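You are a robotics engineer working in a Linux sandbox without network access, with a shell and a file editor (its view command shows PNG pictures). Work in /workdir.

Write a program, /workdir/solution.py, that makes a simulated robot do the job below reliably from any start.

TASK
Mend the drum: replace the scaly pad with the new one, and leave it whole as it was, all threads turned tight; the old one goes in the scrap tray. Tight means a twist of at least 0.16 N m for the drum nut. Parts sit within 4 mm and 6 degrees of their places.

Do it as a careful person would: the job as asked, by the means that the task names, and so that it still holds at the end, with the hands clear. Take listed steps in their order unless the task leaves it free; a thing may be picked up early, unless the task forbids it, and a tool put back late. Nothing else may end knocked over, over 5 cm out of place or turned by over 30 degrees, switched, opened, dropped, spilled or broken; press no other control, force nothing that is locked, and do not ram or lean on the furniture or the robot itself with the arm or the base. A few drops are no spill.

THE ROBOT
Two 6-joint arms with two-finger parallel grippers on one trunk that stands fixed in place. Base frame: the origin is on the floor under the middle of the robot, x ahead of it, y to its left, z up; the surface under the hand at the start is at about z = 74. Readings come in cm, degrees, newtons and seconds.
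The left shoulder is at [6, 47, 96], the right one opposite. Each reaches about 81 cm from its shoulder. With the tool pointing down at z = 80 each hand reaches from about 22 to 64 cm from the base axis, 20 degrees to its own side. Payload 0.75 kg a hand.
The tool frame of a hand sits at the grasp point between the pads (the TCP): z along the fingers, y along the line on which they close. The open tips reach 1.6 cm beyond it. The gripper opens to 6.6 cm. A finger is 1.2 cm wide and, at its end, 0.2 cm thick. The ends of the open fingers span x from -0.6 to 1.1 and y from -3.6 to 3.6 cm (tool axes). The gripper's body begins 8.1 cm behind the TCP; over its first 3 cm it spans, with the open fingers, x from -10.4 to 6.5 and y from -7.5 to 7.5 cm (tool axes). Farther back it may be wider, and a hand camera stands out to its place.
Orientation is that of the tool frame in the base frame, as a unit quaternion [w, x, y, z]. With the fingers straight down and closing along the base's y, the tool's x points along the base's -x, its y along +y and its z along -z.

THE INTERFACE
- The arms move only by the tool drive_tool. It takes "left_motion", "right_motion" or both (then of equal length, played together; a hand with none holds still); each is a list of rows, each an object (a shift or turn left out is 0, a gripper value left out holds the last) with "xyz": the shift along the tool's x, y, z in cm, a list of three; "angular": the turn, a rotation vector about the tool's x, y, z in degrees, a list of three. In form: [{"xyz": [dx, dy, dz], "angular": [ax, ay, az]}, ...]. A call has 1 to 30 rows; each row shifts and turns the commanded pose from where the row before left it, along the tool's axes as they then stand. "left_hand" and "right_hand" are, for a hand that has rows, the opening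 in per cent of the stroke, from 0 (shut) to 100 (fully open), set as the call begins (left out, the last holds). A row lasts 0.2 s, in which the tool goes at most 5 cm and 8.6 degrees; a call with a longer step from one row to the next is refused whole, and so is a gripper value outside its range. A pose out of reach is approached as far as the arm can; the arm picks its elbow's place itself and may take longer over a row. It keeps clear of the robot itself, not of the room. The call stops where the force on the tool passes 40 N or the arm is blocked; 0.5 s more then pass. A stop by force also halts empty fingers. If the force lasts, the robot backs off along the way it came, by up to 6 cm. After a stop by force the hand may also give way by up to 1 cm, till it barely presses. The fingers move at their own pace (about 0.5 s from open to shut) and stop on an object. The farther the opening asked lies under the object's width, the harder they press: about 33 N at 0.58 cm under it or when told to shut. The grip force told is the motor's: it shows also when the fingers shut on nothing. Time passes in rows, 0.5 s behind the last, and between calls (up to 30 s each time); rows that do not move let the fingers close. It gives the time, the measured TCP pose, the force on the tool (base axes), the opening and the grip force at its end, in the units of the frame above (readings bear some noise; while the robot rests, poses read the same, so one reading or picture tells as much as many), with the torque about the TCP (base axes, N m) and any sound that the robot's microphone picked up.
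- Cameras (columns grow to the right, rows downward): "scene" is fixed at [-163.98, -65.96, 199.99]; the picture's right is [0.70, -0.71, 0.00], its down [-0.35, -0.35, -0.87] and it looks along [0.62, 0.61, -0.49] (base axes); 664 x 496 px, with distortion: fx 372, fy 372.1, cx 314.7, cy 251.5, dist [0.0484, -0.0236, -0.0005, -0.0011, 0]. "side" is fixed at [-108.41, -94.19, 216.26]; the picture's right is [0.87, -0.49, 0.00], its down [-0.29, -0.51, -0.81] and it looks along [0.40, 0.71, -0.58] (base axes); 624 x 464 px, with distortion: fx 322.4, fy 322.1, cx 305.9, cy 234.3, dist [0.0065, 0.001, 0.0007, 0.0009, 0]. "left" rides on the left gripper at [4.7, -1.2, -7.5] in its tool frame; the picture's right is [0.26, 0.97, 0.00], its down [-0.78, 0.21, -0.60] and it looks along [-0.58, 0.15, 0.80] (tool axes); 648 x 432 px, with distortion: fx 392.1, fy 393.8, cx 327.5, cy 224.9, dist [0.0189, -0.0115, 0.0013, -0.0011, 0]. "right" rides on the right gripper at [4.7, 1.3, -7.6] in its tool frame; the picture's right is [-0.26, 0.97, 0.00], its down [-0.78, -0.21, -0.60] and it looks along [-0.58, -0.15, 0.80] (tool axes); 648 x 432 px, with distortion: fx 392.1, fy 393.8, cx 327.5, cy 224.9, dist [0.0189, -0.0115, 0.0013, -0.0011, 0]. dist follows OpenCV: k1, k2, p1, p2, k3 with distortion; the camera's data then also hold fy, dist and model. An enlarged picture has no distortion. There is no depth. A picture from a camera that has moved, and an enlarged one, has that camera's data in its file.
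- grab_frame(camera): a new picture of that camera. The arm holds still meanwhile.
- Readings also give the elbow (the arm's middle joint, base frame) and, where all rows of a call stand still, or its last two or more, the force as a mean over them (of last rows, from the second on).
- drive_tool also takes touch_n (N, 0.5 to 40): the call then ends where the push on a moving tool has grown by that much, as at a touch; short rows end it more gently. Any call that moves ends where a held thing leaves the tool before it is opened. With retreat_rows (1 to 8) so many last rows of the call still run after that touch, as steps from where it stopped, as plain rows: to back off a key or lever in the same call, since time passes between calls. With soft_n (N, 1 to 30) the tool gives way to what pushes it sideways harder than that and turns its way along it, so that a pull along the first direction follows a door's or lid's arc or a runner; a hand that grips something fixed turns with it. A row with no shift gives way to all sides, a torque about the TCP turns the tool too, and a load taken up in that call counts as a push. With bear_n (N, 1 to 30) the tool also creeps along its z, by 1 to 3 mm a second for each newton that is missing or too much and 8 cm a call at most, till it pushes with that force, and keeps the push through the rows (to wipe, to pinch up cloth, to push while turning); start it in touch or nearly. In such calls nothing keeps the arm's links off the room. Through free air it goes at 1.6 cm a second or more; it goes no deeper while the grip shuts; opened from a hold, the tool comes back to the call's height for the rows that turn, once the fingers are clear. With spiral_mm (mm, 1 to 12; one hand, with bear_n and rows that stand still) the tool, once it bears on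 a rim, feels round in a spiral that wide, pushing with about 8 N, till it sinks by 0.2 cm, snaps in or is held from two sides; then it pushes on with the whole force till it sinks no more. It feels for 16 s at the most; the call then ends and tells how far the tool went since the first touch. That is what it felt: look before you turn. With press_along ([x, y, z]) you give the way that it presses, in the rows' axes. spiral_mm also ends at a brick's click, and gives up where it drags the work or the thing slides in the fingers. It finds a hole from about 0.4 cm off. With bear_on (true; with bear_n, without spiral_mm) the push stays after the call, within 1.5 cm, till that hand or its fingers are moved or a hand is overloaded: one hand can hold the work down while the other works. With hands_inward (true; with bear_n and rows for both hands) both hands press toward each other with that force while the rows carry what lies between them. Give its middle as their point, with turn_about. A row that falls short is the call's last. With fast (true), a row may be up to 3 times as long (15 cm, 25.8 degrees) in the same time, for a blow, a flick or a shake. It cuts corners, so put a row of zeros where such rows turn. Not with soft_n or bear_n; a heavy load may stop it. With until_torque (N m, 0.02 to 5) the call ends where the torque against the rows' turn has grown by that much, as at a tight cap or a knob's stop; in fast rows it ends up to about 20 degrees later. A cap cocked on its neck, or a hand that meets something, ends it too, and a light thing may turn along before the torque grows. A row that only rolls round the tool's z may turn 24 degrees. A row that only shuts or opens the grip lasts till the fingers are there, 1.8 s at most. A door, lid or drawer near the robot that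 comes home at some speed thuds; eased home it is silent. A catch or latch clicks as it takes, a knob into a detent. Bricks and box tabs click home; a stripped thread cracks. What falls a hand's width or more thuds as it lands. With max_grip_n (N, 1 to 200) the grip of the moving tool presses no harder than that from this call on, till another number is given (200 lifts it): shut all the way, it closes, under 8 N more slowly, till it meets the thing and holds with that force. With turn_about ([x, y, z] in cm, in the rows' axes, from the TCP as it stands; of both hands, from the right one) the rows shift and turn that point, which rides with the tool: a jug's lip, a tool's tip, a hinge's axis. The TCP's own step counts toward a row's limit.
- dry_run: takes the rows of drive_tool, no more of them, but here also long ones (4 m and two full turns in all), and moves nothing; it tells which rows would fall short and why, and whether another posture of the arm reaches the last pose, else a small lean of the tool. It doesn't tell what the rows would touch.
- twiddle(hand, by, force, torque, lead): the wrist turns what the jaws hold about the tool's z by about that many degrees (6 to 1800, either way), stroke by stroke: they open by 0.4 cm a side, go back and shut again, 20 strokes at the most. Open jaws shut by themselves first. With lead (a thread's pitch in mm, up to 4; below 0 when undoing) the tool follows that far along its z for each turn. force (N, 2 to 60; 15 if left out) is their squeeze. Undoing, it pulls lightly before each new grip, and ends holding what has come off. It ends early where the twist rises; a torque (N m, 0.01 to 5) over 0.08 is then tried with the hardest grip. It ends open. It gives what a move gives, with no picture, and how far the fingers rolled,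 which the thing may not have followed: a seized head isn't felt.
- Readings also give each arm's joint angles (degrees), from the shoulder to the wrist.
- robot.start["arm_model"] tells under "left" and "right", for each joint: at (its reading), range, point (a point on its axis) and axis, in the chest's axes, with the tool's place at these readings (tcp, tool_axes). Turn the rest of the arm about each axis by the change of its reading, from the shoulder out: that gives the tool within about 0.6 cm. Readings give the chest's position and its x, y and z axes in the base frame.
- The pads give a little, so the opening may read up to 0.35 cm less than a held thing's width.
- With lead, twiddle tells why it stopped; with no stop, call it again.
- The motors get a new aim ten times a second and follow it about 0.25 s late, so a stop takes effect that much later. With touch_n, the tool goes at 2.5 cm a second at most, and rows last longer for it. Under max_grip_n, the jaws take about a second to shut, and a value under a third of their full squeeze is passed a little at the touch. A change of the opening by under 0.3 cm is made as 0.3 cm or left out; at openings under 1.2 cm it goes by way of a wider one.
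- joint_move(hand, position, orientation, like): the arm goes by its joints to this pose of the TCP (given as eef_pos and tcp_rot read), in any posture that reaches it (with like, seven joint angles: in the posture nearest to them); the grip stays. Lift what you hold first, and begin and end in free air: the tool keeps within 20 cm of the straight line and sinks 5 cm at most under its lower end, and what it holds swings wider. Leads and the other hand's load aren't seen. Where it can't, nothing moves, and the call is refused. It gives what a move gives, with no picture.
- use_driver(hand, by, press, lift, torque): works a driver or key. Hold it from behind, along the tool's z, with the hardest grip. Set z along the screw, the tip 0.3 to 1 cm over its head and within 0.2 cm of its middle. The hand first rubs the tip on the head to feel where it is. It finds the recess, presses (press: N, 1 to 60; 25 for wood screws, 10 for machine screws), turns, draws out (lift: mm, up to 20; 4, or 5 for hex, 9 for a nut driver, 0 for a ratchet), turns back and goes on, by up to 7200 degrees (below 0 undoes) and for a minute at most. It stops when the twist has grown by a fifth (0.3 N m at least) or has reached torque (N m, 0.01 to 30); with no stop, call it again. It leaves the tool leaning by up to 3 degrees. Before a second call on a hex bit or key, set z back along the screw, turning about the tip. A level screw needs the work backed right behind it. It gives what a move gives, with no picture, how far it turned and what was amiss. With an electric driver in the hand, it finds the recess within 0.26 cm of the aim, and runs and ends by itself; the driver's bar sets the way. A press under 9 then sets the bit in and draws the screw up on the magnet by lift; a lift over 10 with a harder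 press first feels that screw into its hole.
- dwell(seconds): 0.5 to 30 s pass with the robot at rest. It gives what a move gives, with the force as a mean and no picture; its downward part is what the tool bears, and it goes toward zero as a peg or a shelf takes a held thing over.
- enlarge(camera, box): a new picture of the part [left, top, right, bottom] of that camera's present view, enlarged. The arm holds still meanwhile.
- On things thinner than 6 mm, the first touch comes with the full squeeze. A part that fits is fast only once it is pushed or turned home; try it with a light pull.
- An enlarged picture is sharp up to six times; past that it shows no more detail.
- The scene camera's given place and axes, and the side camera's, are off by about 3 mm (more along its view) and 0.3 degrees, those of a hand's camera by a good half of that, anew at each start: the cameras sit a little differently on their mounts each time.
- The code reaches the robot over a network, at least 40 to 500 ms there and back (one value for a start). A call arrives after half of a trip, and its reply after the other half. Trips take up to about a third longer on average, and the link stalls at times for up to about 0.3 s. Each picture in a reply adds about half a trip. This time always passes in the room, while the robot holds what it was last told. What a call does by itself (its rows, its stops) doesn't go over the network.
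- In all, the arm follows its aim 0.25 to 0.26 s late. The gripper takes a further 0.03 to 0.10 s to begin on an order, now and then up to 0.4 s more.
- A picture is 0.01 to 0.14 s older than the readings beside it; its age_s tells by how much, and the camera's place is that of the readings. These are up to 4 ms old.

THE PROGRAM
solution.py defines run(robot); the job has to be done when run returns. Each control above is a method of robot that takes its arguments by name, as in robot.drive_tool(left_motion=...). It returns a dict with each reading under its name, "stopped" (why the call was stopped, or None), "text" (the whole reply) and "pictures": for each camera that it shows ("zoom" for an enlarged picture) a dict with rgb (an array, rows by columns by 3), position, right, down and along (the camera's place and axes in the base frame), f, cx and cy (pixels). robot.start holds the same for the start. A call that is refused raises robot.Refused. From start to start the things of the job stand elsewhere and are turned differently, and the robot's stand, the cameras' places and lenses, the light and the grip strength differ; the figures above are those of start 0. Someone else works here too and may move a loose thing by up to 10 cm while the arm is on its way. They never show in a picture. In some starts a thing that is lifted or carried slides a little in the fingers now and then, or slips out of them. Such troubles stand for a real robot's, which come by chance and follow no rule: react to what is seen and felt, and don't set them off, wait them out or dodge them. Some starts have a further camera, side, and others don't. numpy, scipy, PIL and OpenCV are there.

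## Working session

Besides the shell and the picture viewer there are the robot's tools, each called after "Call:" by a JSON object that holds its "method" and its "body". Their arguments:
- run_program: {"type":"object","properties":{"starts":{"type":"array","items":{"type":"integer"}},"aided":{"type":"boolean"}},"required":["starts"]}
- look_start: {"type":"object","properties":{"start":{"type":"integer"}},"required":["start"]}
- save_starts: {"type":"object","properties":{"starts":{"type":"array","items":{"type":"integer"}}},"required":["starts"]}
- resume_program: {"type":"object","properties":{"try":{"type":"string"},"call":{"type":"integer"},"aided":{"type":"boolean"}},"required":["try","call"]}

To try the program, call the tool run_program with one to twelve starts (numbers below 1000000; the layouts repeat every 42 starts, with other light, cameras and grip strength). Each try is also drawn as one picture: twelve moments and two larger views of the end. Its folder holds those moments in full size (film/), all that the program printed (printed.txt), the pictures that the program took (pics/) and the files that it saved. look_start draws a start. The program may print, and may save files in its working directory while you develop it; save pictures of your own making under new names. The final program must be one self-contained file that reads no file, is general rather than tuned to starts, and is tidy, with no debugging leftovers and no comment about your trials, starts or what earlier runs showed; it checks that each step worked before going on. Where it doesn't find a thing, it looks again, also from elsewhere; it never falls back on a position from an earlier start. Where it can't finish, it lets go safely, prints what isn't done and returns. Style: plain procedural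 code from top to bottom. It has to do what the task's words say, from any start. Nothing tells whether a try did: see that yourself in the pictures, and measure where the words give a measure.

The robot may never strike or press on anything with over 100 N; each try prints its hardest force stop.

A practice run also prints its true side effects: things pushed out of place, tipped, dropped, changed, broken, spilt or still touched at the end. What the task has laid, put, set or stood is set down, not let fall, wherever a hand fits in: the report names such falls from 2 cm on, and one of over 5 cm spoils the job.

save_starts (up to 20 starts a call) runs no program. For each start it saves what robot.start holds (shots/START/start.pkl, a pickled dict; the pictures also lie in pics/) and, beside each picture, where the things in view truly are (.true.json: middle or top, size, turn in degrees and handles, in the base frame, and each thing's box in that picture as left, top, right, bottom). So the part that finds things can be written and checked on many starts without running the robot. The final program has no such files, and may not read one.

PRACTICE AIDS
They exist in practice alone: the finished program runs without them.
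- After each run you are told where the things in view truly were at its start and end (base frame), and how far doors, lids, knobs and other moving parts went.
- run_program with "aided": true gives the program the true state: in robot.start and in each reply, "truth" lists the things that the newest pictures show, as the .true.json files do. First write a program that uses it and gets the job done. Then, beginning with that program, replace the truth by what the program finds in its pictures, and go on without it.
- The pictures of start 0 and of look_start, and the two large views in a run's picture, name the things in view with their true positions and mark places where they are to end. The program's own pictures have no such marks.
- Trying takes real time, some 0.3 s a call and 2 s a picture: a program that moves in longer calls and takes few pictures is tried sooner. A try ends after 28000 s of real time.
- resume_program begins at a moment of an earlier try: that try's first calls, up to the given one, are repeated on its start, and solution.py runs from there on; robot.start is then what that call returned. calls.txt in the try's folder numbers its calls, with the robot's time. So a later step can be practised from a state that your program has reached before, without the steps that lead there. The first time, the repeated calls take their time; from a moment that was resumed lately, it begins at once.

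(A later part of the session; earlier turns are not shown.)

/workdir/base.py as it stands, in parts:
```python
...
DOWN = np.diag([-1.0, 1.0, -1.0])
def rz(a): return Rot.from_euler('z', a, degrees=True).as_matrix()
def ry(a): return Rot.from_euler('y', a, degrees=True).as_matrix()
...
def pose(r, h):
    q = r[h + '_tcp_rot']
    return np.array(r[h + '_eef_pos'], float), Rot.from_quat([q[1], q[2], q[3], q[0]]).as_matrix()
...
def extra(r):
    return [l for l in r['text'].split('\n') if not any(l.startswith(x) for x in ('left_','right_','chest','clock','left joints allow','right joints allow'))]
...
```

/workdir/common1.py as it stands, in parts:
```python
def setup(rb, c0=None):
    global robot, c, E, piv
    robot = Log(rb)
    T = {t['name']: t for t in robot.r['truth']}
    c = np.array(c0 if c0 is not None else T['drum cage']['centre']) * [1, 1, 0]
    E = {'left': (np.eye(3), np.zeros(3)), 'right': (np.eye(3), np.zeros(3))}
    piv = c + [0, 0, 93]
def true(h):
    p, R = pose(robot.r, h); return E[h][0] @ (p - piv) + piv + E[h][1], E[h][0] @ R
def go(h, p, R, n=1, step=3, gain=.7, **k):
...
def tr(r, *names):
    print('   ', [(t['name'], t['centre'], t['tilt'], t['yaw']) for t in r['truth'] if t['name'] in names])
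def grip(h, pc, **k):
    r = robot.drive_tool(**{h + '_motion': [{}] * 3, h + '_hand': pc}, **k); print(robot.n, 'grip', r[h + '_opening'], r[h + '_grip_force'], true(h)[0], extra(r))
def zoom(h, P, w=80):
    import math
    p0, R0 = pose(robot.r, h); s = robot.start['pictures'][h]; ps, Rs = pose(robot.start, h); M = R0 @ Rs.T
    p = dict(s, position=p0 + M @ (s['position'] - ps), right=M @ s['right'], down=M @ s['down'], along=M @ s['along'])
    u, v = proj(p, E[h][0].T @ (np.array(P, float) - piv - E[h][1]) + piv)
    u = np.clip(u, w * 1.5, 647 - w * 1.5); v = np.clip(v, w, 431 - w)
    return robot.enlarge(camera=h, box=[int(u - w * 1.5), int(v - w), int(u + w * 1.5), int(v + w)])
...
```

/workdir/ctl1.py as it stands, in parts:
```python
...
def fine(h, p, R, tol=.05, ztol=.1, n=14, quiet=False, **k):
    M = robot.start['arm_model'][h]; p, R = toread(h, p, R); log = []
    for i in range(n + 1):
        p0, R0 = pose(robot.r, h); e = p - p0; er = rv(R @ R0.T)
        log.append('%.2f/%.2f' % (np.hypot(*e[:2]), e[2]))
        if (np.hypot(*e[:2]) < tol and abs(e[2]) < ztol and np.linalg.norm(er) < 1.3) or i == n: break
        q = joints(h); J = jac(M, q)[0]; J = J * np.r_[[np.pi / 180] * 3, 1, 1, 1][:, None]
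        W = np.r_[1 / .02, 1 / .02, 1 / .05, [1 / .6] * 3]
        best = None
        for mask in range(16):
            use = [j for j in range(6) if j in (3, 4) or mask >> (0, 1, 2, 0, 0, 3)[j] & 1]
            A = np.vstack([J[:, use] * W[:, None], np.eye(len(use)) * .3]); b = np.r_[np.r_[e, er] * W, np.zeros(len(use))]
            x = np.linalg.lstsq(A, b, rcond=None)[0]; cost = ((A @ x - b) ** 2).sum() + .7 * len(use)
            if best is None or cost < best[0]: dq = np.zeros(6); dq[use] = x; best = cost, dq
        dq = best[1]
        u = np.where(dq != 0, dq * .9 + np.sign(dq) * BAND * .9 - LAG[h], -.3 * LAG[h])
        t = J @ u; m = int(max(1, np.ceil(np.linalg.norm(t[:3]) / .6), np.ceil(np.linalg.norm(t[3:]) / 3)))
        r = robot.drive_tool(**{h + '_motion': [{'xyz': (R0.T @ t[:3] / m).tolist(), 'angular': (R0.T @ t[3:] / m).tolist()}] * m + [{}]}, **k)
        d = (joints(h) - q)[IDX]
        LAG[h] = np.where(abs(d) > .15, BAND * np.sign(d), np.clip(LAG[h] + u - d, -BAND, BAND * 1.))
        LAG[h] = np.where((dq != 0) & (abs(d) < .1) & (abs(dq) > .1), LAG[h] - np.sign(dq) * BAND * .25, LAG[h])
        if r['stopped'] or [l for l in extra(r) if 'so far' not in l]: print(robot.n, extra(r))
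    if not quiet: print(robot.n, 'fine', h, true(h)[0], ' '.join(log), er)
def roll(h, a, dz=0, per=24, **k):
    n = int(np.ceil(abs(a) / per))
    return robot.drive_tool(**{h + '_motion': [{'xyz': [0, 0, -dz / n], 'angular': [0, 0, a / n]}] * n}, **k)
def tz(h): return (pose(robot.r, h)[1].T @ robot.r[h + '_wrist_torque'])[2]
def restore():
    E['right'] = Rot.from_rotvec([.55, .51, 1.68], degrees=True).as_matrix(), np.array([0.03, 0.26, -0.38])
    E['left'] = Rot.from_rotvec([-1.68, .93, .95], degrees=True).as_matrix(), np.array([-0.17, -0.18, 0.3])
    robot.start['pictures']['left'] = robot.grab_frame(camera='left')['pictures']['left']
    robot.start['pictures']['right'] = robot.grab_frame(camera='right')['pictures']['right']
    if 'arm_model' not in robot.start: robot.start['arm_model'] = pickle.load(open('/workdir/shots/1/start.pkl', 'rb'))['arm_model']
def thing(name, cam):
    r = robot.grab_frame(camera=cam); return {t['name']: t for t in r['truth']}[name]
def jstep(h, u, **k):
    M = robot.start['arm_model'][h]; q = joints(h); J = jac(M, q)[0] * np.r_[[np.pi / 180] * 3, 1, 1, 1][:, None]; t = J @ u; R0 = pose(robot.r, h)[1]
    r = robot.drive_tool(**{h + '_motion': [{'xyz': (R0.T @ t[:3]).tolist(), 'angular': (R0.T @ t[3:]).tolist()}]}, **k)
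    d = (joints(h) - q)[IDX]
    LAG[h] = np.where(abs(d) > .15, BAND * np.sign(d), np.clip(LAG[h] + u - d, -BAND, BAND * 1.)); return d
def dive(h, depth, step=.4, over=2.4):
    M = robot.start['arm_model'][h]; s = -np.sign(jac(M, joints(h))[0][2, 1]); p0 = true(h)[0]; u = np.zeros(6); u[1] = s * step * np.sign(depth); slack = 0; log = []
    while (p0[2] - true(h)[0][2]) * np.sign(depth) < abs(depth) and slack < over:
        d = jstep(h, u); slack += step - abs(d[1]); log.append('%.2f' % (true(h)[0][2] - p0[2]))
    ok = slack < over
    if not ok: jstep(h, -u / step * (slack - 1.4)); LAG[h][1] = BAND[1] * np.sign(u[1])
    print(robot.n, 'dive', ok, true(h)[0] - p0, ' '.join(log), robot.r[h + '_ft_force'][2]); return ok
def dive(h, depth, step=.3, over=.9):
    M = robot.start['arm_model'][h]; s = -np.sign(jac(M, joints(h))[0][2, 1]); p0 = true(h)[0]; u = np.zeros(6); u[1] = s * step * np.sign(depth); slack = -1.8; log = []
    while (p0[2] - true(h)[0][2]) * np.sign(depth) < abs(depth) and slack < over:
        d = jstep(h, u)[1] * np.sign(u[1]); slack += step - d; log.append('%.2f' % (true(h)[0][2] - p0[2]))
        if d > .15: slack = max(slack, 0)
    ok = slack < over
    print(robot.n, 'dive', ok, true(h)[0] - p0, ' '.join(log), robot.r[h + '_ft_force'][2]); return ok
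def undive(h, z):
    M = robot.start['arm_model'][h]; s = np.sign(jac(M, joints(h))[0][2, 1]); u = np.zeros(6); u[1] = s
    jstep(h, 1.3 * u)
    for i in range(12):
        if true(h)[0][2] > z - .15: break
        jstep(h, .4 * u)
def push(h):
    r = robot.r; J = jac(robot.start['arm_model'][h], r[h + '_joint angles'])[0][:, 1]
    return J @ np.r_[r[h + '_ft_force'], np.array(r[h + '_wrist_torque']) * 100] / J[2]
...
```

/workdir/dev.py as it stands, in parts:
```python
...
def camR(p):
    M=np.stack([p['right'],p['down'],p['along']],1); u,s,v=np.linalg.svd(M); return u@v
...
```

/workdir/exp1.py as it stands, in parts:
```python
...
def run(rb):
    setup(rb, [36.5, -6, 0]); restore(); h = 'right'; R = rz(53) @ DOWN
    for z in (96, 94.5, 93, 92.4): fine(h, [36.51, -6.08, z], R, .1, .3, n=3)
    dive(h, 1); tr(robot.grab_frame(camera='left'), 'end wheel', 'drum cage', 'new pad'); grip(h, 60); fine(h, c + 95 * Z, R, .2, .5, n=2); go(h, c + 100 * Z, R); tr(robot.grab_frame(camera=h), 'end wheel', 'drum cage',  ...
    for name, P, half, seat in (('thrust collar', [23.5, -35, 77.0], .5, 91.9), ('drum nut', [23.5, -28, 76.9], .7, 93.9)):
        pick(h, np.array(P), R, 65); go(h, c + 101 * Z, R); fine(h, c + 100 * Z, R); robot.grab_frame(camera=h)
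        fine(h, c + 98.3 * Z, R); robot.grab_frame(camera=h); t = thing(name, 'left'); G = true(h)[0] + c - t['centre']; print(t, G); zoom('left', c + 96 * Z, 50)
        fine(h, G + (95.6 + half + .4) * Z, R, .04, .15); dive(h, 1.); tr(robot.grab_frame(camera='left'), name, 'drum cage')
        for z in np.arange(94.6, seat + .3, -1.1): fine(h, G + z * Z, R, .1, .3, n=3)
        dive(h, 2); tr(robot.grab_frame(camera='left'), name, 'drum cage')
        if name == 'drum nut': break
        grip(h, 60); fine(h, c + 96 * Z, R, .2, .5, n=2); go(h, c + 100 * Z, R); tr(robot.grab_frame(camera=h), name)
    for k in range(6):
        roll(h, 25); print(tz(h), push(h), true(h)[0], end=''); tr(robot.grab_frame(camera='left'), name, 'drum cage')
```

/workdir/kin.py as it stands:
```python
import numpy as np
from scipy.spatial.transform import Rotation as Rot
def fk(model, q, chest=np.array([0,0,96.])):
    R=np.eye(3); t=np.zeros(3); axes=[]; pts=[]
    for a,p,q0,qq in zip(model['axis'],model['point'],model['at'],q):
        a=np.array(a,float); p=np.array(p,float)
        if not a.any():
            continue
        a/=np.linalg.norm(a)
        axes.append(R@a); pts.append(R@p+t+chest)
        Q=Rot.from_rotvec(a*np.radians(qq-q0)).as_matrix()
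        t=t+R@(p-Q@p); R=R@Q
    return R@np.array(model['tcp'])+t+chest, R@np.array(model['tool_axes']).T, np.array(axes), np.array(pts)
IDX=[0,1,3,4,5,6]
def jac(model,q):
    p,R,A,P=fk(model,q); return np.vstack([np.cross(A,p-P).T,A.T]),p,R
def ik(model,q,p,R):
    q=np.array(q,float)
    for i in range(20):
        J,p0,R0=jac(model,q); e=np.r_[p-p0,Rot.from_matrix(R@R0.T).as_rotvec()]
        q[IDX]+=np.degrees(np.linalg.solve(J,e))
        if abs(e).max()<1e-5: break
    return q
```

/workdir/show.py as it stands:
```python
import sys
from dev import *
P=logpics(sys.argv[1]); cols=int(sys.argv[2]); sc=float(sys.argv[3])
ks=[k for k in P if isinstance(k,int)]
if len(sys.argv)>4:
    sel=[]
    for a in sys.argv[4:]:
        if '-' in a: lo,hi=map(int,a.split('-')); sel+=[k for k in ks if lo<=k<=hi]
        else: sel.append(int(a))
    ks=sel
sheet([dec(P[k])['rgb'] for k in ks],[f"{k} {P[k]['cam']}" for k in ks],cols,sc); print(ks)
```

View /workdir/tmp/m.png

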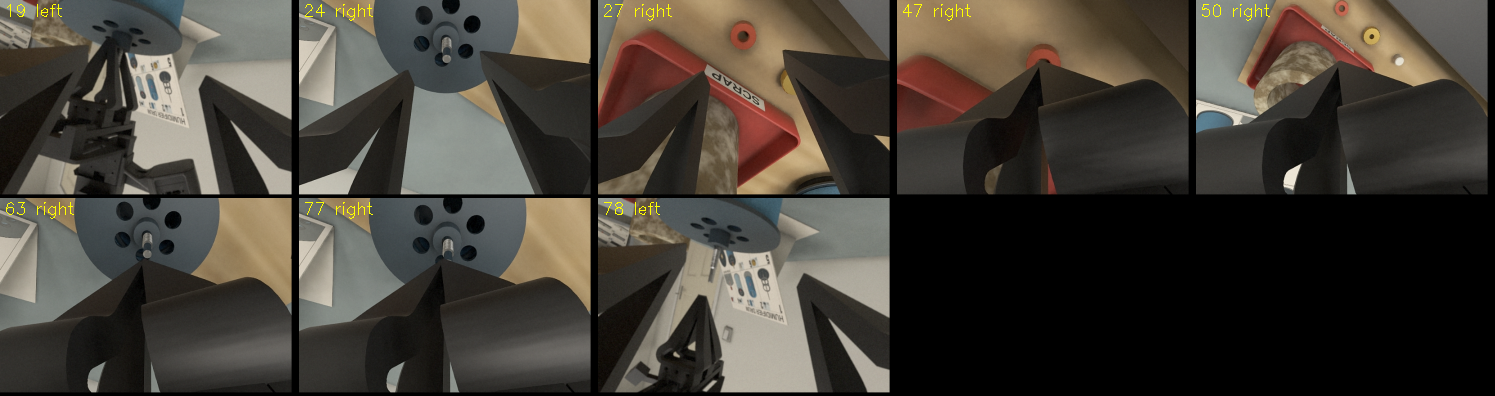

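```bash
cd /workdir && python - <<'E'
s=open('exp1.py').read()
a=s.index("    for z in (96, 94.5"); b=s.index("    for name, P")
s=s[:a]+s[b:]
s=s.replace("R = rz(53) @ DOWN","R0 = rz(53) @ DOWN; R = rz(53) @ ry(7) @ DOWN").replace("[23.5, -35, 77.0]","[23.65, -34.85, 77.0]").replace("[23.5, -28, 76.9]","[23.65, -27.85, 76.9]").replace("R, 65)","R, 55)")
s=s.replace("    for k in range(6):\n        roll(h, 25); print(tz(h), push(h), true(h)[0], end=''); tr(robot.grab_frame(camera='left'), name, 'drum cage')\n","    grip(h, 65); fine(h, c + 95.1 * Z, rz(53 + 150) @ DOWN, .2, .3, n=0); robot.grab_frame(camera=h); tr(zoom('left', c + 94 * Z, 50), name)\n")
open('exp1.py','w').write(s)
s=open('ctl1.py').read()
s=s.replace("if r['stopped'] or [l for l in extra(r) if 'so far' not in l]: print(robot.n, extra(r))\n    if not","if r['stopped'] or [l for l in extra(r) if 'so far' not in l]: print(robot.n, extra(r)); break\n    if not")
open('ctl1.py','w').write(s)
E
cat base.py kin.py vis0.py common1.py ctl1.py exp1.py > solution.py
```

```text
(no output)
```

Call:
{"method": "resume_program", "body": {"try": "019_start1", "call": 449, "aided": true}}

```text
start 1: the program ran to its end; ended at 654 s after 121 calls; force stops 0; side effects: none; picture: runs/020_start1/film.png
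truly, at the start (base frame, cm): new pad middle [35.4, 11.8, 81.2], turned -90.0 degrees; end wheel middle [36.5, -6.0, 90.0], turned -90.0 degrees; thrust collar middle [36.5, -6.0, 91.9], turned -90.0 degrees; drum nut middle [36.5, -6.0, 93.1], turned -90.0 degrees; axle bush middle [36.5, -6.0, 95.0], turned -90.0 degrees; scaly pad middle [36.5, -6.0, 83.4], turned -90.0 degrees; scrap top [36.0, -32.5, 75.6], turned -90.0 degrees; drum cage middle [36.5, -6.0, 85.5], turned -90.0 degrees; drum kit board middle [32.0, -6.0, 75.5], turned -90.0 degrees; scrap tray middle [36.0, -32.5, 76.9], turned -90.0 degrees
truly, at the end (base frame, cm): new pad middle [36.4, -6.2, 83.4], turned -85.0 degrees; end wheel middle [36.5, -6.1, 90.0], turned -92.0 degrees; thrust collar middle [36.4, -6.1, 91.9], turned -91.0 degrees; drum nut middle [36.5, -6.0, 93.9], turned -10.0 degrees; scaly pad middle [36.3, -33.1, 81.6], turned -118.0 degrees; drum cage middle [36.5, -6.0, 85.5], turned -89.0 degrees; drum kit board middle [32.0, -6.0, 75.5], turned -90.0 degrees; scrap tray middle [36.0, -32.5, 76.9], turned -90.0 degrees; drum leaflet middle [66.0, -37.0, 87.3], turned -74.0 degrees
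m cage', [36.5, -6.0, 85.5], 0, -89.0)]
41 fine right [36.7  -5.81 95.82] 0.09/-0.72 0.14/-0.35 0.10/0.03 0.02/0.16 [ 0.27  0.02 -0.17]
44 fine right [36.65 -5.69 94.85] 0.04/-0.94 0.00/-0.46 0.15/-0.24 0.15/0.03 [ 0.17  0.23 -0.18]
45 fine right [36.73 -5.81 93.71] 0.17/-1.07 0.02/0.07 [-0.03 -0.11  0.1 ]
50 dive False [-0.06 -0.05 -0.4 ] -0.05/3 -0.08/1 -0.29/0 -0.39/4 -0.40/8
    [('thrust collar', [36.6, -6.1, 91.9], 0, -90.0), ('drum cage', [36.5, -6.0, 85.5], 0, -89.0)]
52 grip 4.0 0.1 [36.67 -5.87 93.31] []
54 fine right [36.61 -6.03 95.97] 0.22/2.69 0.22/0.90 0.11/0.03 [-0.53 -0.08  0.53]
55 right [ 36.57  -6.31 100.92] err [ 0.05 -0.3   0.93] 0 [-4.4, -6.2, -2.6] 4.0 0.0
    [('thrust collar', [36.6, -6.1, 91.9], 0, -90.0)]
57 right [ 23.98 -27.72  99.04] err [0.33 0.12 0.04] 0 [2.6, 3.1, 0.3] 4.0 0.1
58 right [ 23.68 -27.63  83.54] err [0.03 0.23 0.64] 0 [-0.5, 0.2, 2.0] 3.6 0.1
64 fine right [ 23.69 -27.8   76.99] 0.08/-2.33 0.06/-0.21 0.06/-0.09 [-0.03 -0.11  0.1 ]
65 grip 2.72 32.8 [ 23.69 -27.84  76.98] []
67 right [ 23.11 -28.46  82.02] err [-0.55 -0.6  -0.88] 0 [-0.8, -0.1, -3.4] 2.72 32.8
68 right [ 23.52 -28.09 100.95] err [-0.13 -0.24 -0.05] 0 [0.1, -0.8, -3.4] 2.72 33.3
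70 right [ 36.8   -5.88 101.86] err [0.29 0.12 0.86] 0 [-4.6, -7.1, -2.9] 2.72 33.6
84 fine right [36.41 -5.99 99.7 ] 0.31/-1.86 0.25/-0.37 0.11/-0.07 0.17/-0.09 0.26/-0.10 0.00/0.19 0.15/0.18 0.12/-0.14 0.05/0.02 0.09/-0.09 0.27/-0.03 0.14/-0.01 0.09/0.12 0.06/-0.47 0.09/0.30 [ 0.17 -0.53  0.12]
86 fine right [36.49 -6.03 98.34] 0.11/-1.40 0.03/-0.04 [ 0.43 -0.53  0.11]
{'name': 'drum nut', 'centre': [36.3, -6.2, 97.2], 'size': [3.0, 3.0, 1.4], 'yaw': -10.0, 'tilt': 1, 'foot_top_z': [96.4, 97.9]} [36.69 -5.83  1.14]
99 fine right [36.68 -5.8  97.81] 0.28/-0.50 0.05/-0.31 0.11/-0.13 0.19/0.39 0.16/0.15 0.10/-0.30 0.16/-0.26 0.12/0.45 0.03/-0.73 0.04/0.01 0.03/0.03 [0.13 0.09 0.09]
104 dive True [-0.02 -0.05 -1.08] -0.30/1 -0.37/1 -0.82/-3 -0.89/-2 -1.08/0
    [('drum nut', [36.5, -6.0, 95.6], 1, -10.0), ('drum cage', [36.5, -6.0, 85.5], 0, -89.0)]
107 fine right [36.64 -5.83 95.53] 0.04/-0.99 0.11/0.28 0.05/0.21 [ 0.59 -0.07  0.08]
117 dive False [-0.09 -0.05 -0.46] -0.44/-2 -0.44/-1 -0.44/1 -0.44/1 -0.45/3 -0.45/4 -0.46/6
    [('drum nut', [36.5, -6.0, 93.9], 0, -10.0), ('drum cage', [36.5, -6.0, 85.5], 0, -89.0)]
119 grip 4.32 0.0 [36.55 -5.86 95.07] []
119 fine right [36.55 -5.86 95.07] 0.14/0.03 [  7.22   8.08 149.77]
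    [('drum nut', [36.5, -6.0, 93.9], 0, -10.0)]
```

```bash
cd /workdir && head -32 runs/020_start1/printed.txt | cut -c1-150; python show.py runs/020_start1 5 .45 3-400
```

```text
3 right [ 23.75 -34.66  99.24] err [0.1  0.19 0.24] 0 [1.2, 2.1, 1.4] 3.92 0.1
4 right [ 23.92 -34.77  83.86] err [0.26 0.08 0.86] 0 [-0.4, 0.1, 1.8] 3.6 0.0
10 fine right [ 23.64 -34.85  77.03] 0.02/-2.65 0.22/-0.09 0.22/-0.01 0.01/-0.03 [ 0.02 -0.21  0.26]
11 grip 2.04 32.9 [ 23.65 -34.81  77.02] []
13 right [ 23.31 -35.4   82.51] err [-0.36 -0.55 -0.49] 0 [0.0, -0.4, -1.0] 2.04 33.3
14 right [ 23.61 -34.99 100.66] err [-0.04 -0.14 -0.34] 0 [0.5, -1.2, -1.0] 2.0 33.1
16 right [ 36.42  -5.7  101.72] err [-0.08  0.31  0.72] 0 [-4.9, -7.1, -3.5] 2.0 33.0
21 fine right [ 36.5   -5.97 100.05] 0.33/-1.72 0.49/-0.05 0.07/0.04 0.08/0.10 0.06/-0.01 0.03/-0.05 [-0.19 -0.58 -0.02]
24 fine right [36.52 -6.03 98.28] 0.05/-1.75 0.02/-0.22 0.03/0.02 [ 0.37 -0.68  0.12]
{'name': 'thrust collar', 'centre': [36.3, -6.2, 96.9], 'size': [2.2, 2.2, 1.0], 'yaw': -90.0, 'tilt': 1, 'foot_top_z': [96.3, 97.4]} [36.72 -5.83  1.
31 fine right [36.71 -5.86 97.97] 0.28/-0.40 0.05/-0.30 0.04/0.11 0.06/-0.00 0.03/-0.09 [-0.04 -0.13 -0.15]
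37 dive True [-0.02  0.1  -1.27] 0.01/-1 -0.02/1 -0.15/2 -0.51/1 -0.75/1 -1.27/-1
    [('thrust collar', [36.5, -6.0, 95.3], 2, -89.0), ('drum cage', [36.5, -6.0, 85.5], 0, -89.0)]
41 fine right [36.7  -5.81 95.82] 0.09/-0.72 0.14/-0.35 0.10/0.03 0.02/0.16 [ 0.27  0.02 -0.17]
44 fine right [36.65 -5.69 94.85] 0.04/-0.94 0.00/-0.46 0.15/-0.24 0.15/0.03 [ 0.17  0.23 -0.18]
45 fine right [36.73 -5.81 93.71] 0.17/-1.07 0.02/0.07 [-0.03 -0.11  0.1 ]
50 dive False [-0.06 -0.05 -0.4 ] -0.05/3 -0.08/1 -0.29/0 -0.39/4 -0.40/8
    [('thrust collar', [36.6, -6.1, 91.9], 0, -90.0), ('drum cage', [36.5, -6.0, 85.5], 0, -89.0)]
52 grip 4.0 0.1 [36.67 -5.87 93.31] []
54 fine right [36.61 -6.03 95.97] 0.22/2.69 0.22/0.90 0.11/0.03 [-0.53 -0.08  0.53]
55 right [ 36.57  -6.31 100.92] err [ 0.05 -0.3   0.93] 0 [-4.4, -6.2, -2.6] 4.0 0.0
    [('thrust collar', [36.6, -6.1, 91.9], 0, -90.0)]
57 right [ 23.98 -27.72  99.04] err [0.33 0.12 0.04] 0 [2.6, 3.1, 0.3] 4.0 0.1
58 right [ 23.68 -27.63  83.54] err [0.03 0.23 0.64] 0 [-0.5, 0.2, 2.0] 3.6 0.1
64 fine right [ 23.69 -27.8   76.99] 0.08/-2.33 0.06/-0.21 0.06/-0.09 [-0.03 -0.11  0.1 ]
65 grip 2.72 32.8 [ 23.69 -27.84  76.98] []
67 right [ 23.11 -28.46  82.02] err [-0.55 -0.6  -0.88] 0 [-0.8, -0.1, -3.4] 2.72 32.8
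68 right [ 23.52 -28.09 100.95] err [-0.13 -0.24 -0.05] 0 [0.1, -0.8, -3.4] 2.72 33.3
70 right [ 36.8   -5.88 101.86] err [0.29 0.12 0.86] 0 [-4.6, -7.1, -2.9] 2.72 33.6
84 fine right [36.41 -5.99 99.7 ] 0.31/-1.86 0.25/-0.37 0.11/-0.07 0.17/-0.09 0.26/-0.10 0.00/0.19 0.15/0.18 0.12/-0.14 0.05/0.02 0.09/-0.09 0.27/-0.0
86 fine right [36.49 -6.03 98.34] 0.11/-1.40 0.03/-0.04 [ 0.43 -0.53  0.11]
{'name': 'drum nut', 'centre': [36.3, -6.2, 97.2], 'size': [3.0, 3.0, 1.4], 'yaw': -10.0, 'tilt': 1, 'foot_top_z': [96.4, 97.9]} [36.69 -5.83  1.14]
[5, 12, 15, 22, 25, 26, 27, 38, 51, 56, 59, 66, 69, 85, 87, 88, 89, 105, 118, 120, 121]
```

View /workdir/tmp/m.png

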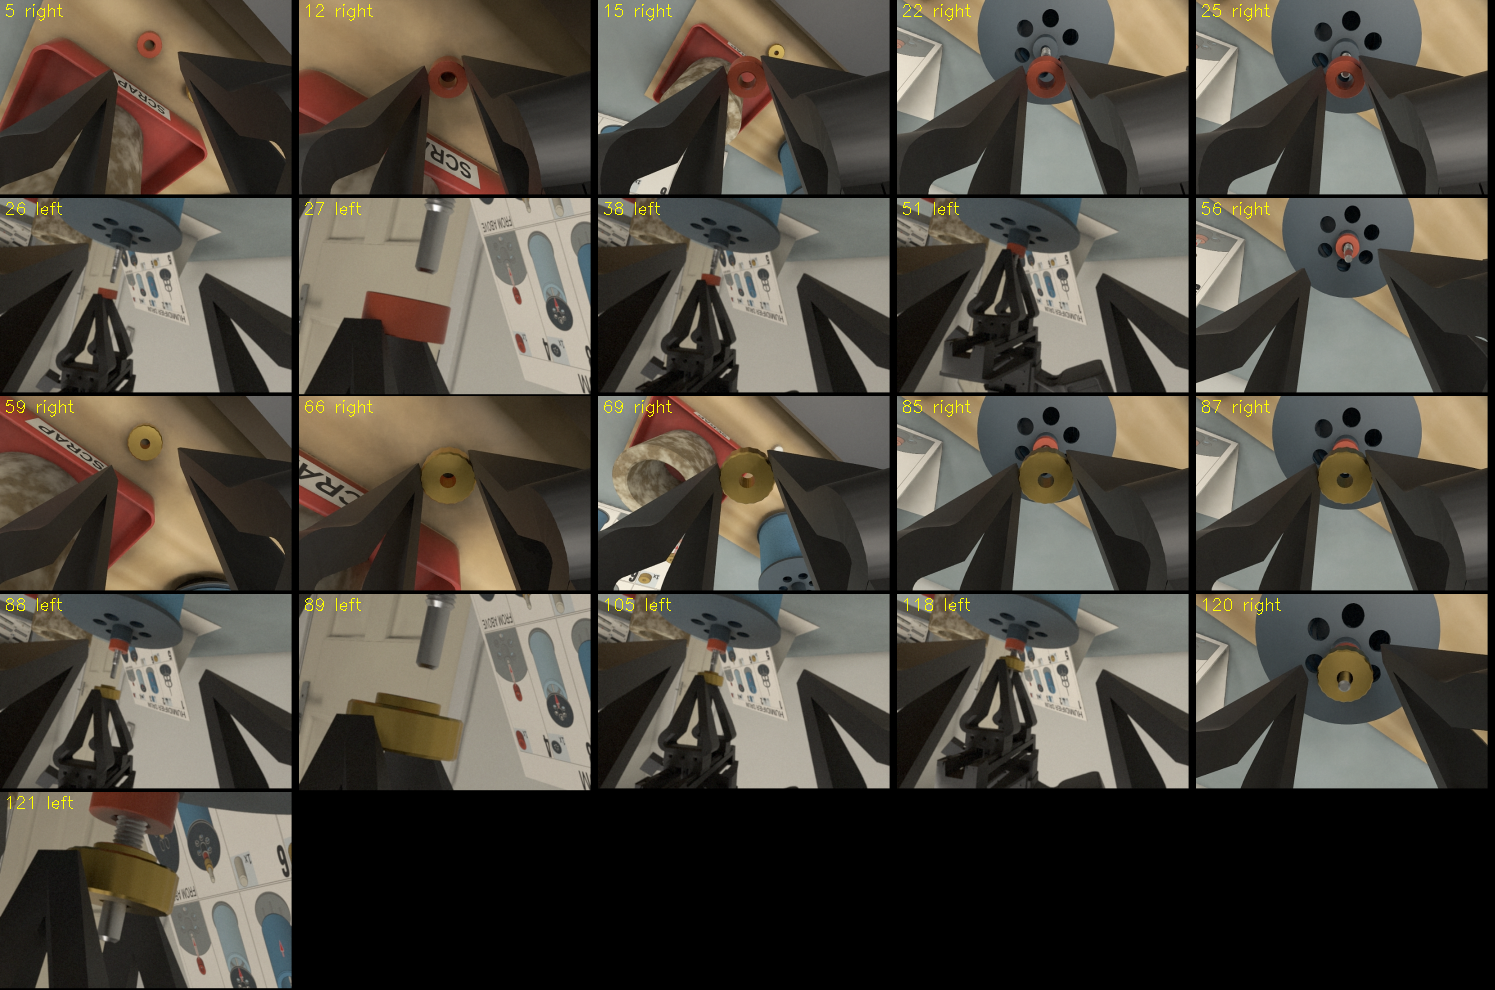

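```bash
cd /workdir && cat > exp1.py <<'E'
def run(rb):
    setup(rb, [36.5, -6, 0]); restore(); h = 'right'; name = 'drum nut'
    fine(h, c + 95.05 * Z, rz(53) @ DOWN); roll(h, -150); R = rz(53 + 150) @ DOWN; z = 95.0
    for k in range(9):
        fine(h, c + z * Z, R, .07, .15, quiet=True); grip(h, 0); log = []; a = 0; step = 48
        while a < 290:
            roll(h, step, -.125 * step / 360, per=12 if k > 5 else 24); a += step; log.append('%.2f' % tz(h))
            if tz(h) < -.13: step = 6
            elif k > 5: step = 12
            if tz(h) < -.33: break
        print(k, ' '.join(log), push(h), true(h)[0], robot.r[h + '_opening'], end=''); tr(robot.grab_frame(camera='left'), name, 'drum cage')
        done = tz(h) < -.33
        robot.drive_tool(right_motion=[{}] * 3, right_hand=65)
        if done: break
        roll(h, -a); z -= .125 * a / 360
    fine(h, c + 98 * Z, true(h)[1], .2, .5, n=2); roll(h, 150 - a); tr(robot.grab_frame(camera=h), name, 'drum cage', 'thrust collar', 'end wheel')
E
cat base.py kin.py vis0.py common1.py ctl1.py exp1.py > solution.py
```

```text
(no output)
```

Call:
{"method": "resume_program", "body": {"try": "020_start1", "call": 570, "aided": true}}

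```text
start 1: the program ran to its end; ended at 803 s after 130 calls; force stops 0; side effects: none; picture: runs/021_start1/film.png
truly, at the start (base frame, cm): new pad middle [35.4, 11.8, 81.2], turned -90.0 degrees; end wheel middle [36.5, -6.0, 90.0], turned -90.0 degrees; thrust collar middle [36.5, -6.0, 91.9], turned -90.0 degrees; drum nut middle [36.5, -6.0, 93.1], turned -90.0 degrees; axle bush middle [36.5, -6.0, 95.0], turned -90.0 degrees; scaly pad middle [36.5, -6.0, 83.4], turned -90.0 degrees; scrap top [36.0, -32.5, 75.6], turned -90.0 degrees; drum cage middle [36.5, -6.0, 85.5], turned -90.0 degrees; drum kit board middle [32.0, -6.0, 75.5], turned -90.0 degrees; scrap tray middle [36.0, -32.5, 76.9], turned -90.0 degrees
truly, at the end (base frame, cm): new pad middle [36.5, -6.1, 83.4], turned -88.0 degrees; end wheel middle [36.5, -6.0, 90.0], turned -95.0 degrees; thrust collar middle [36.6, -6.0, 91.9], turned -91.0 degrees; drum nut middle [36.5, -6.0, 93.1], turned -9.0 degrees; scaly pad middle [36.3, -33.1, 81.6], turned -118.0 degrees; drum cage middle [36.5, -6.0, 85.5], turned -92.0 degrees; drum kit board middle [32.0, -6.0, 75.5], turned -90.0 degrees; scrap tray middle [36.0, -32.5, 76.9], turned -90.0 degrees
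5 fine right [36.46 -6.   95.05] 0.15/-0.02 0.09/1.59 0.09/0.28 0.04/0.00 [-0.09 -0.15 -0.02]
10 grip 2.84 33.4 [36.44 -5.9  94.98] []
0 -0.08 -0.09 -0.09 -0.06 -0.07 -0.11 -0.05 4.947758943238581 [36.48 -5.9  94.9 ] 2.72    [('drum nut', [36.4, -6.1, 93.8], 0, 35.0), ('drum cage', [36.4, -6.1, 85.5], 0, -91.0)]
27 grip 2.84 32.9 [36.54 -5.92 94.85] []
1 -0.04 -0.10 -0.10 -0.08 -0.04 -0.10 -0.06 2.163990505658435 [36.61 -5.81 94.71] 2.68    [('drum nut', [36.5, -6.0, 93.7], 0, 81.0), ('drum cage', [36.5, -6.0, 85.5], 0, -93.0)]
41 grip 2.84 33.3 [36.41 -6.01 94.84] []
2 -0.10 -0.13 -0.11 -0.09 -0.06 -0.08 -0.08 -0.061426906468279044 [36.44 -5.81 94.82] 2.68    [('drum nut', [36.4, -5.9, 93.7], 0, 127.0), ('drum cage', [36.4, -6.0, 85.6], 0, -93.0)]
58 grip 2.8 33.3 [36.46 -5.94 94.72] []
3 -0.09 -0.08 -0.06 -0.10 -0.10 -0.07 -0.08 0.3952182587206615 [36.53 -5.85 94.7 ] 2.68    [('drum nut', [36.5, -5.9, 93.6], 0, 173.0), ('drum cage', [36.5, -6.0, 85.6], 0, -93.0)]
72 grip 2.8 32.6 [36.49 -5.99 94.47] []
4 -0.08 -0.04 -0.10 -0.07 -0.10 -0.08 -0.11 0.22210642196462524 [36.5  -5.97 94.47] 2.68    [('drum nut', [36.5, -6.0, 93.5], 0, -143.0), ('drum cage', [36.5, -6.0, 85.6], 0, -93.0)]
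89 grip 2.8 33.0 [36.48 -5.89 94.34] []
5 -0.10 -0.06 -0.10 -0.08 -0.03 -0.08 -0.12 5.1593166211901735 [36.56 -5.92 94.24] 2.68    [('drum nut', [36.6, -5.9, 93.3], 0, -98.0), ('drum cage', [36.5, -6.0, 85.5], 0, -93.0)]
102 grip 2.8 33.3 [36.53 -6.03 94.32] []
6 -0.08 -0.06 -0.08 -0.06 -0.06 -0.12 -0.08 -0.05 -0.04 -0.06 -0.08 -0.07 -0.06 -0.08 -0.09 -0.06 -0.08 -0.04 -0.19 -0.27 -0.31 -0.39 -1.1637132364507672 [36.51 -5.86 94.27] 2.68    [('drum nut', [36.4, -6.1, 93.2], 0, -10.0), ('drum cage', [36.4, -6.0, 85.6], 0, -93.0)]
128 fine right [36.37 -5.98 97.76] 0.04/3.69 0.20/0.67 0.13/0.24 [-0.21 -0.42  0.16]
    [('end wheel', [36.5, -6.0, 90.0], 0, -95.0), ('thrust collar', [36.6, -6.0, 91.9], 0, -91.0), ('drum nut', [36.5, -6.0, 93.1], 0, -9.0), ('drum cage', [36.5, -6.0, 85.5], 0, -92.0)]
```

```bash
cd /workdir && head -8 runs/021_start1/printed.txt | cut -c1-250
```

```text
5 fine right [36.46 -6.   95.05] 0.15/-0.02 0.09/1.59 0.09/0.28 0.04/0.00 [-0.09 -0.15 -0.02]
10 grip 2.84 33.4 [36.44 -5.9  94.98] []
0 -0.08 -0.09 -0.09 -0.06 -0.07 -0.11 -0.05 4.947758943238581 [36.48 -5.9  94.9 ] 2.72    [('drum nut', [36.4, -6.1, 93.8], 0, 35.0), ('drum cage', [36.4, -6.1, 85.5], 0, -91.0)]
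27 grip 2.84 32.9 [36.54 -5.92 94.85] []
1 -0.04 -0.10 -0.10 -0.08 -0.04 -0.10 -0.06 2.163990505658435 [36.61 -5.81 94.71] 2.68    [('drum nut', [36.5, -6.0, 93.7], 0, 81.0), ('drum cage', [36.5, -6.0, 85.5], 0, -93.0)]
41 grip 2.84 33.3 [36.41 -6.01 94.84] []
2 -0.10 -0.13 -0.11 -0.09 -0.06 -0.08 -0.08 -0.061426906468279044 [36.44 -5.81 94.82] 2.68    [('drum nut', [36.4, -5.9, 93.7], 0, 127.0), ('drum cage', [36.4, -6.0, 85.6], 0, -93.0)]
58 grip 2.8 33.3 [36.46 -5.94 94.72] []
```

```bash
cd /workdir && tail -1 runs/021_start1/calls.txt && cat > exp1.py <<'E'
def pick(h, P, R, pc):
    go(h, [P[0], P[1], 99], R); go(h, P + 6 * Z, R, **{h + '_hand': pc}); robot.grab_frame(camera=h); fine(h, P + 2.5 * Z, R, .1, .3, quiet=True); fine(h, P, R, .1, .15); grip(h, 0, max_grip_n=200); robot.grab_frame(camera=h)
    go(h, P + 6 * Z, R); go(h, [P[0], P[1], 101], R); robot.grab_frame(camera=h)
def run(rb):
    setup(rb, [36.5, -6, 0]); restore(); h = 'right'; R = rz(53) @ ry(3) @ DOWN; name = 'axle bush'
    go(h, c + 101 * Z, R)
    pick(h, np.array([23.6, -20.8, 77.3]), R, 50); go(h, c + 101 * Z, R); fine(h, c + 100 * Z, R, quiet=True); robot.grab_frame(camera=h)
    fine(h, c + 98.4 * Z, R, quiet=True); robot.grab_frame(camera=h); t = thing(name, 'left'); G = true(h)[0] + c - t['centre']; print(t, G); zoom('left', c + 96 * Z, 50)
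    for o in [(.2, 0), (-.2, 0), (0, .2), (0, -.2), (.1, 0), (-.1, 0), (0, .1), (0, -.1), (0, 0)]:
        fine(h, G + [o[0], o[1], 95.6 + .95 + .35], R, .04, .15, quiet=True); print(o, end=' '); dive(h, .8); tr(robot.grab_frame(camera='left'), name, 'drum cage')
        if o != (0, 0): undive(h, G[2] + 97)
    u = np.array([0, .4, 0, 0, 0, 0])
    for k in range(14):
        jstep(h, u); print('%.2f %.1f' % (true(h)[0][2], push(h)), [l for l in extra(robot.r) if 'so far' not in l], end=''); tr(robot.grab_frame(camera='left'), name)
        if push(h) > 28: break
    undive(h, 0); grip(h, 50); fine(h, c + 99 * Z, R, .2, .5, n=2); tr(robot.grab_frame(camera=h), name, 'drum cage')
E
cat base.py kin.py vis0.py common1.py ctl1.py exp1.py > solution.py
```

```text
700 802.6 s grab_frame
```

Call:
{"method": "resume_program", "body": {"try": "021_start1", "call": 700, "aided": true}}

```text
start 1: the program ran to its end; ended at 1011 s after 237 calls; force stops 0; side effects: none; picture: runs/022_start1/film.png
truly, at the start (base frame, cm): new pad middle [35.4, 11.8, 81.2], turned -90.0 degrees; end wheel middle [36.5, -6.0, 90.0], turned -90.0 degrees; thrust collar middle [36.5, -6.0, 91.9], turned -90.0 degrees; drum nut middle [36.5, -6.0, 93.1], turned -90.0 degrees; axle bush middle [36.5, -6.0, 95.0], turned -90.0 degrees; scaly pad middle [36.5, -6.0, 83.4], turned -90.0 degrees; scrap top [36.0, -32.5, 75.6], turned -90.0 degrees; drum cage middle [36.5, -6.0, 85.5], turned -90.0 degrees; drum kit board middle [32.0, -6.0, 75.5], turned -90.0 degrees; scrap tray middle [36.0, -32.5, 76.9], turned -90.0 degrees
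truly, at the end (base frame, cm): new pad middle [36.5, -6.1, 83.4], turned -87.0 degrees; end wheel middle [36.5, -6.0, 90.0], turned -94.0 degrees; thrust collar middle [36.6, -6.0, 91.9], turned -89.0 degrees; drum nut middle [36.5, -6.0, 93.1], turned -9.0 degrees; axle bush middle [36.5, -6.0, 95.0], turned -87.0 degrees; scaly pad middle [36.3, -33.1, 81.6], turned -118.0 degrees; drum cage middle [36.5, -6.0, 85.5], turned -92.0 degrees; drum kit board middle [32.0, -6.0, 75.5], turned -90.0 degrees; scrap tray middle [36.0, -32.5, 76.9], turned -90.0 degrees
-0.47/5
    [('axle bush', [36.5, -5.9, 96.4], 2, -87.0), ('drum cage', [36.5, -6.0, 85.5], 0, -92.0)]
(0, -0.2) 125 dive True [ 0.1   0.14 -0.9 ] 0.00/1 -0.00/1 -0.32/0 -0.36/1 -0.68/-0 -0.90/-0
    [('axle bush', [36.5, -6.0, 96.1], 2, -88.0), ('drum cage', [36.5, -6.0, 85.5], 0, -92.0)]
(0.1, 0) 140 dive False [ 0.01  0.08 -0.53] -0.02/-1 -0.01/0 -0.02/1 -0.03/0 -0.08/1 -0.35/1 -0.53/6
    [('axle bush', [36.6, -5.9, 96.4], 2, -88.0), ('drum cage', [36.5, -6.0, 85.5], 0, -92.0)]
(-0.1, 0) 152 dive False [ 0.02  0.02 -0.48] -0.21/-0 -0.39/1 -0.44/3 -0.48/4
    [('axle bush', [36.4, -6.0, 96.4], 2, -88.0), ('drum cage', [36.5, -6.0, 85.5], 0, -92.0)]
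(0, 0.1) 169 dive True [-0.02 -0.09 -0.97] -0.11/-2 -0.10/-0 -0.06/-1 -0.06/-0 -0.40/-1 -0.71/-1 -0.97/-0
    [('axle bush', [36.5, -6.0, 95.9], 3, -87.0), ('drum cage', [36.5, -6.0, 85.5], 0, -92.0)]
(0, -0.1) 188 dive False [ 0.05  0.19 -0.63] 0.02/0 -0.11/-1 -0.12/1 -0.63/-1 -0.63/6
    [('axle bush', [36.5, -5.9, 96.4], 2, -88.0), ('drum cage', [36.5, -6.0, 85.5], 0, -92.0)]
(0, 0) 203 dive True [ 0.15  0.15 -1.  ] 0.02/-2 0.02/0 -0.27/-2 -0.38/1 -0.56/1 -0.57/3 -1.00/2
    [('axle bush', [36.6, -5.9, 96.0], 2, -88.0), ('drum cage', [36.5, -6.0, 85.5], 0, -92.0)]
96.85 0.0 []    [('axle bush', [36.5, -5.9, 95.6], 3, -88.0)]
96.36 1.1 []    [('axle bush', [36.5, -6.0, 95.1], 3, -88.0)]
96.35 2.3 []    [('axle bush', [36.5, -6.0, 95.1], 3, -88.0)]
96.36 6.0 []    [('axle bush', [36.5, -5.9, 95.1], 4, -88.0)]
96.37 9.1 []    [('axle bush', [36.6, -5.9, 95.1], 4, -88.0)]
96.35 14.1 []    [('axle bush', [36.6, -5.8, 95.1], 4, -88.0)]
96.34 16.6 []    [('axle bush', [36.6, -5.8, 95.1], 4, -88.0)]
96.26 17.0 ['heard: snap']    [('axle bush', [36.6, -5.8, 95.0], 4, -88.0)]
96.26 22.6 []    [('axle bush', [36.6, -5.8, 95.0], 4, -88.0)]
96.26 23.3 []    [('axle bush', [36.6, -5.8, 95.0], 4, -88.0)]
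96.26 24.0 []    [('axle bush', [36.6, -5.8, 95.0], 4, -88.0)]
96.26 26.2 []    [('axle bush', [36.7, -5.8, 95.0], 4, -88.0)]
96.25 27.8 []    [('axle bush', [36.6, -5.8, 95.0], 4, -87.0)]
96.14 27.4 []    [('axle bush', [36.7, -5.8, 95.0], 4, -87.0)]
234 grip 3.28 0.1 [36.83 -5.53 96.14] ["right hand out of reach, approached as far as the arm can: row 1 (row 1: the arm can't take that pose from this posture; short by 0.0 cm and 3.0 degrees)"]
236 fine right [36.3  -6.3  98.43] 0.57/2.86 0.22/4.93 0.37/0.57 [-0.15  0.16  0.22]
    [('axle bush', [36.5, -6.0, 95.0], 0, -87.0), ('drum cage', [36.5, -6.0, 85.5], 0, -92.0)]
```

```bash
cd /workdir && sed -n 8,26p runs/022_start1/printed.txt | cut -c1-170
```

```text
15 right [ 36.38  -5.65 101.91] err [-0.12  0.36  0.91] 0 [-3.7, -5.8, -2.9] 1.6 33.4
{'name': 'axle bush', 'centre': [36.4, -6.2, 97.2], 'size': [1.7, 1.7, 1.9], 'yaw': -88.0, 'tilt': 2, 'foot_top_z': [96.2, 98.2]} [36.56 -5.83  1.24]
(0.2, 0) 53 dive False [-0.09  0.04 -0.54] -0.19/2 -0.20/1 -0.36/-1 -0.53/0 -0.53/2 -0.54/6
    [('axle bush', [36.6, -5.9, 96.4], 3, -88.0), ('drum cage', [36.5, -6.0, 85.5], 0, -92.0)]
(-0.2, 0) 75 dive False [ 0.1   0.05 -0.55] 0.17/-2 0.12/0 -0.03/-1 -0.13/1 -0.47/2 -0.48/3 -0.55/6
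    [('axle bush', [36.4, -5.9, 96.4], 2, -88.0), ('drum cage', [36.5, -6.0, 85.5], 0, -92.0)]
(0, 0.2) 100 dive False [ 0.04 -0.08 -0.47] 0.02/-1 0.13/-0 -0.00/-1 -0.25/1 -0.46/-0 -0.46/3 -0.47/5
    [('axle bush', [36.5, -5.9, 96.4], 2, -87.0), ('drum cage', [36.5, -6.0, 85.5], 0, -92.0)]
(0, -0.2) 125 dive True [ 0.1   0.14 -0.9 ] 0.00/1 -0.00/1 -0.32/0 -0.36/1 -0.68/-0 -0.90/-0
    [('axle bush', [36.5, -6.0, 96.1], 2, -88.0), ('drum cage', [36.5, -6.0, 85.5], 0, -92.0)]
(0.1, 0) 140 dive False [ 0.01  0.08 -0.53] -0.02/-1 -0.01/0 -0.02/1 -0.03/0 -0.08/1 -0.35/1 -0.53/6
    [('axle bush', [36.6, -5.9, 96.4], 2, -88.0), ('drum cage', [36.5, -6.0, 85.5], 0, -92.0)]
(-0.1, 0) 152 dive False [ 0.02  0.02 -0.48] -0.21/-0 -0.39/1 -0.44/3 -0.48/4
    [('axle bush', [36.4, -6.0, 96.4], 2, -88.0), ('drum cage', [36.5, -6.0, 85.5], 0, -92.0)]
(0, 0.1) 169 dive True [-0.02 -0.09 -0.97] -0.11/-2 -0.10/-0 -0.06/-1 -0.06/-0 -0.40/-1 -0.71/-1 -0.97/-0
    [('axle bush', [36.5, -6.0, 95.9], 3, -87.0), ('drum cage', [36.5, -6.0, 85.5], 0, -92.0)]
(0, -0.1) 188 dive False [ 0.05  0.19 -0.63] 0.02/0 -0.11/-1 -0.12/1 -0.63/-1 -0.63/6
    [('axle bush', [36.5, -5.9, 96.4], 2, -88.0), ('drum cage', [36.5, -6.0, 85.5], 0, -92.0)]
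(0, 0) 203 dive True [ 0.15  0.15 -1.  ] 0.02/-2 0.02/0 -0.27/-2 -0.38/1 -0.56/1 -0.57/3 -1.00/2
```

```bash
cd /workdir && cat > an7.py <<'E'
from dev import *
from base import pose
T=[]
for h in ('left','right'):
    ims=[];ms=[]
    for s in range(40):
        st=pickle.load(open(f'shots/{s}/start.pkl','rb')); p=st['pictures'][h]; ims.append(p['rgb']); P,R=pose(st,h)
        ms.append(np.r_[R.T@(p['position']-P),(R.T@camR(p)).ravel(),P,st[h+'_opening']])
    ms=np.array(ms); print(h,'mount',ms[:,:3].mean(0),ms[:,:3].std(0),'axes sd',ms[:,3:12].std(0).max(),'P',ms[:,12:15].min(0),ms[:,12:15].max(0),ms[:,15].min(),ms[:,15].max())
    print(np.round(ms[:,3:12].mean(0).reshape(3,3).T,4).tolist())
    m=np.median(np.array(ims),0); a=ims[3]
    T.append(np.vstack([(255*(x/255)**.55).astype(np.uint8) for x in (m,a)]))
for j,a in enumerate(st['arm_model']['right']['range']): print(j,a,st['arm_model']['left']['range'][j])
Image.fromarray(np.hstack(T)).save('tmp/m.png')
E
python an7.py
```

```text
left mount [ 4.67 -1.25 -7.62] [0.1  0.11 0.02] axes sd 0.0010842532569237705 P [ 25.8    4.34 108.15] [ 41.93  38.91 113.02] 6.59 6.61
[[0.2565, 0.9665, 0.0006], [-0.7757, 0.2063, -0.5964], [-0.5766, 0.1525, 0.8027]]
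right mount [ 4.73  1.26 -7.49] [0.04 0.05 0.02] axes sd 0.0012751157732232114 P [ 25.65 -29.36 108.19] [ 37.33  -3.59 114.07] 6.59 6.61
[[-0.2562, 0.9666, 0.0001], [-0.7758, -0.2056, -0.5965], [-0.5766, -0.1529, 0.8026]]
0 [-175.0, 175.0] [-175.0, 175.0]
1 [-104.0, 70.0] [-104.0, 70.0]
2 [0.0, 0.0] [0.0, 0.0]
3 [2.0, 178.0] [2.0, 178.0]
4 [-175.0, 175.0] [-175.0, 175.0]
5 [-105.0, 126.0] [-105.0, 126.0]
6 [-175.0, 175.0] [-175.0, 175.0]
```

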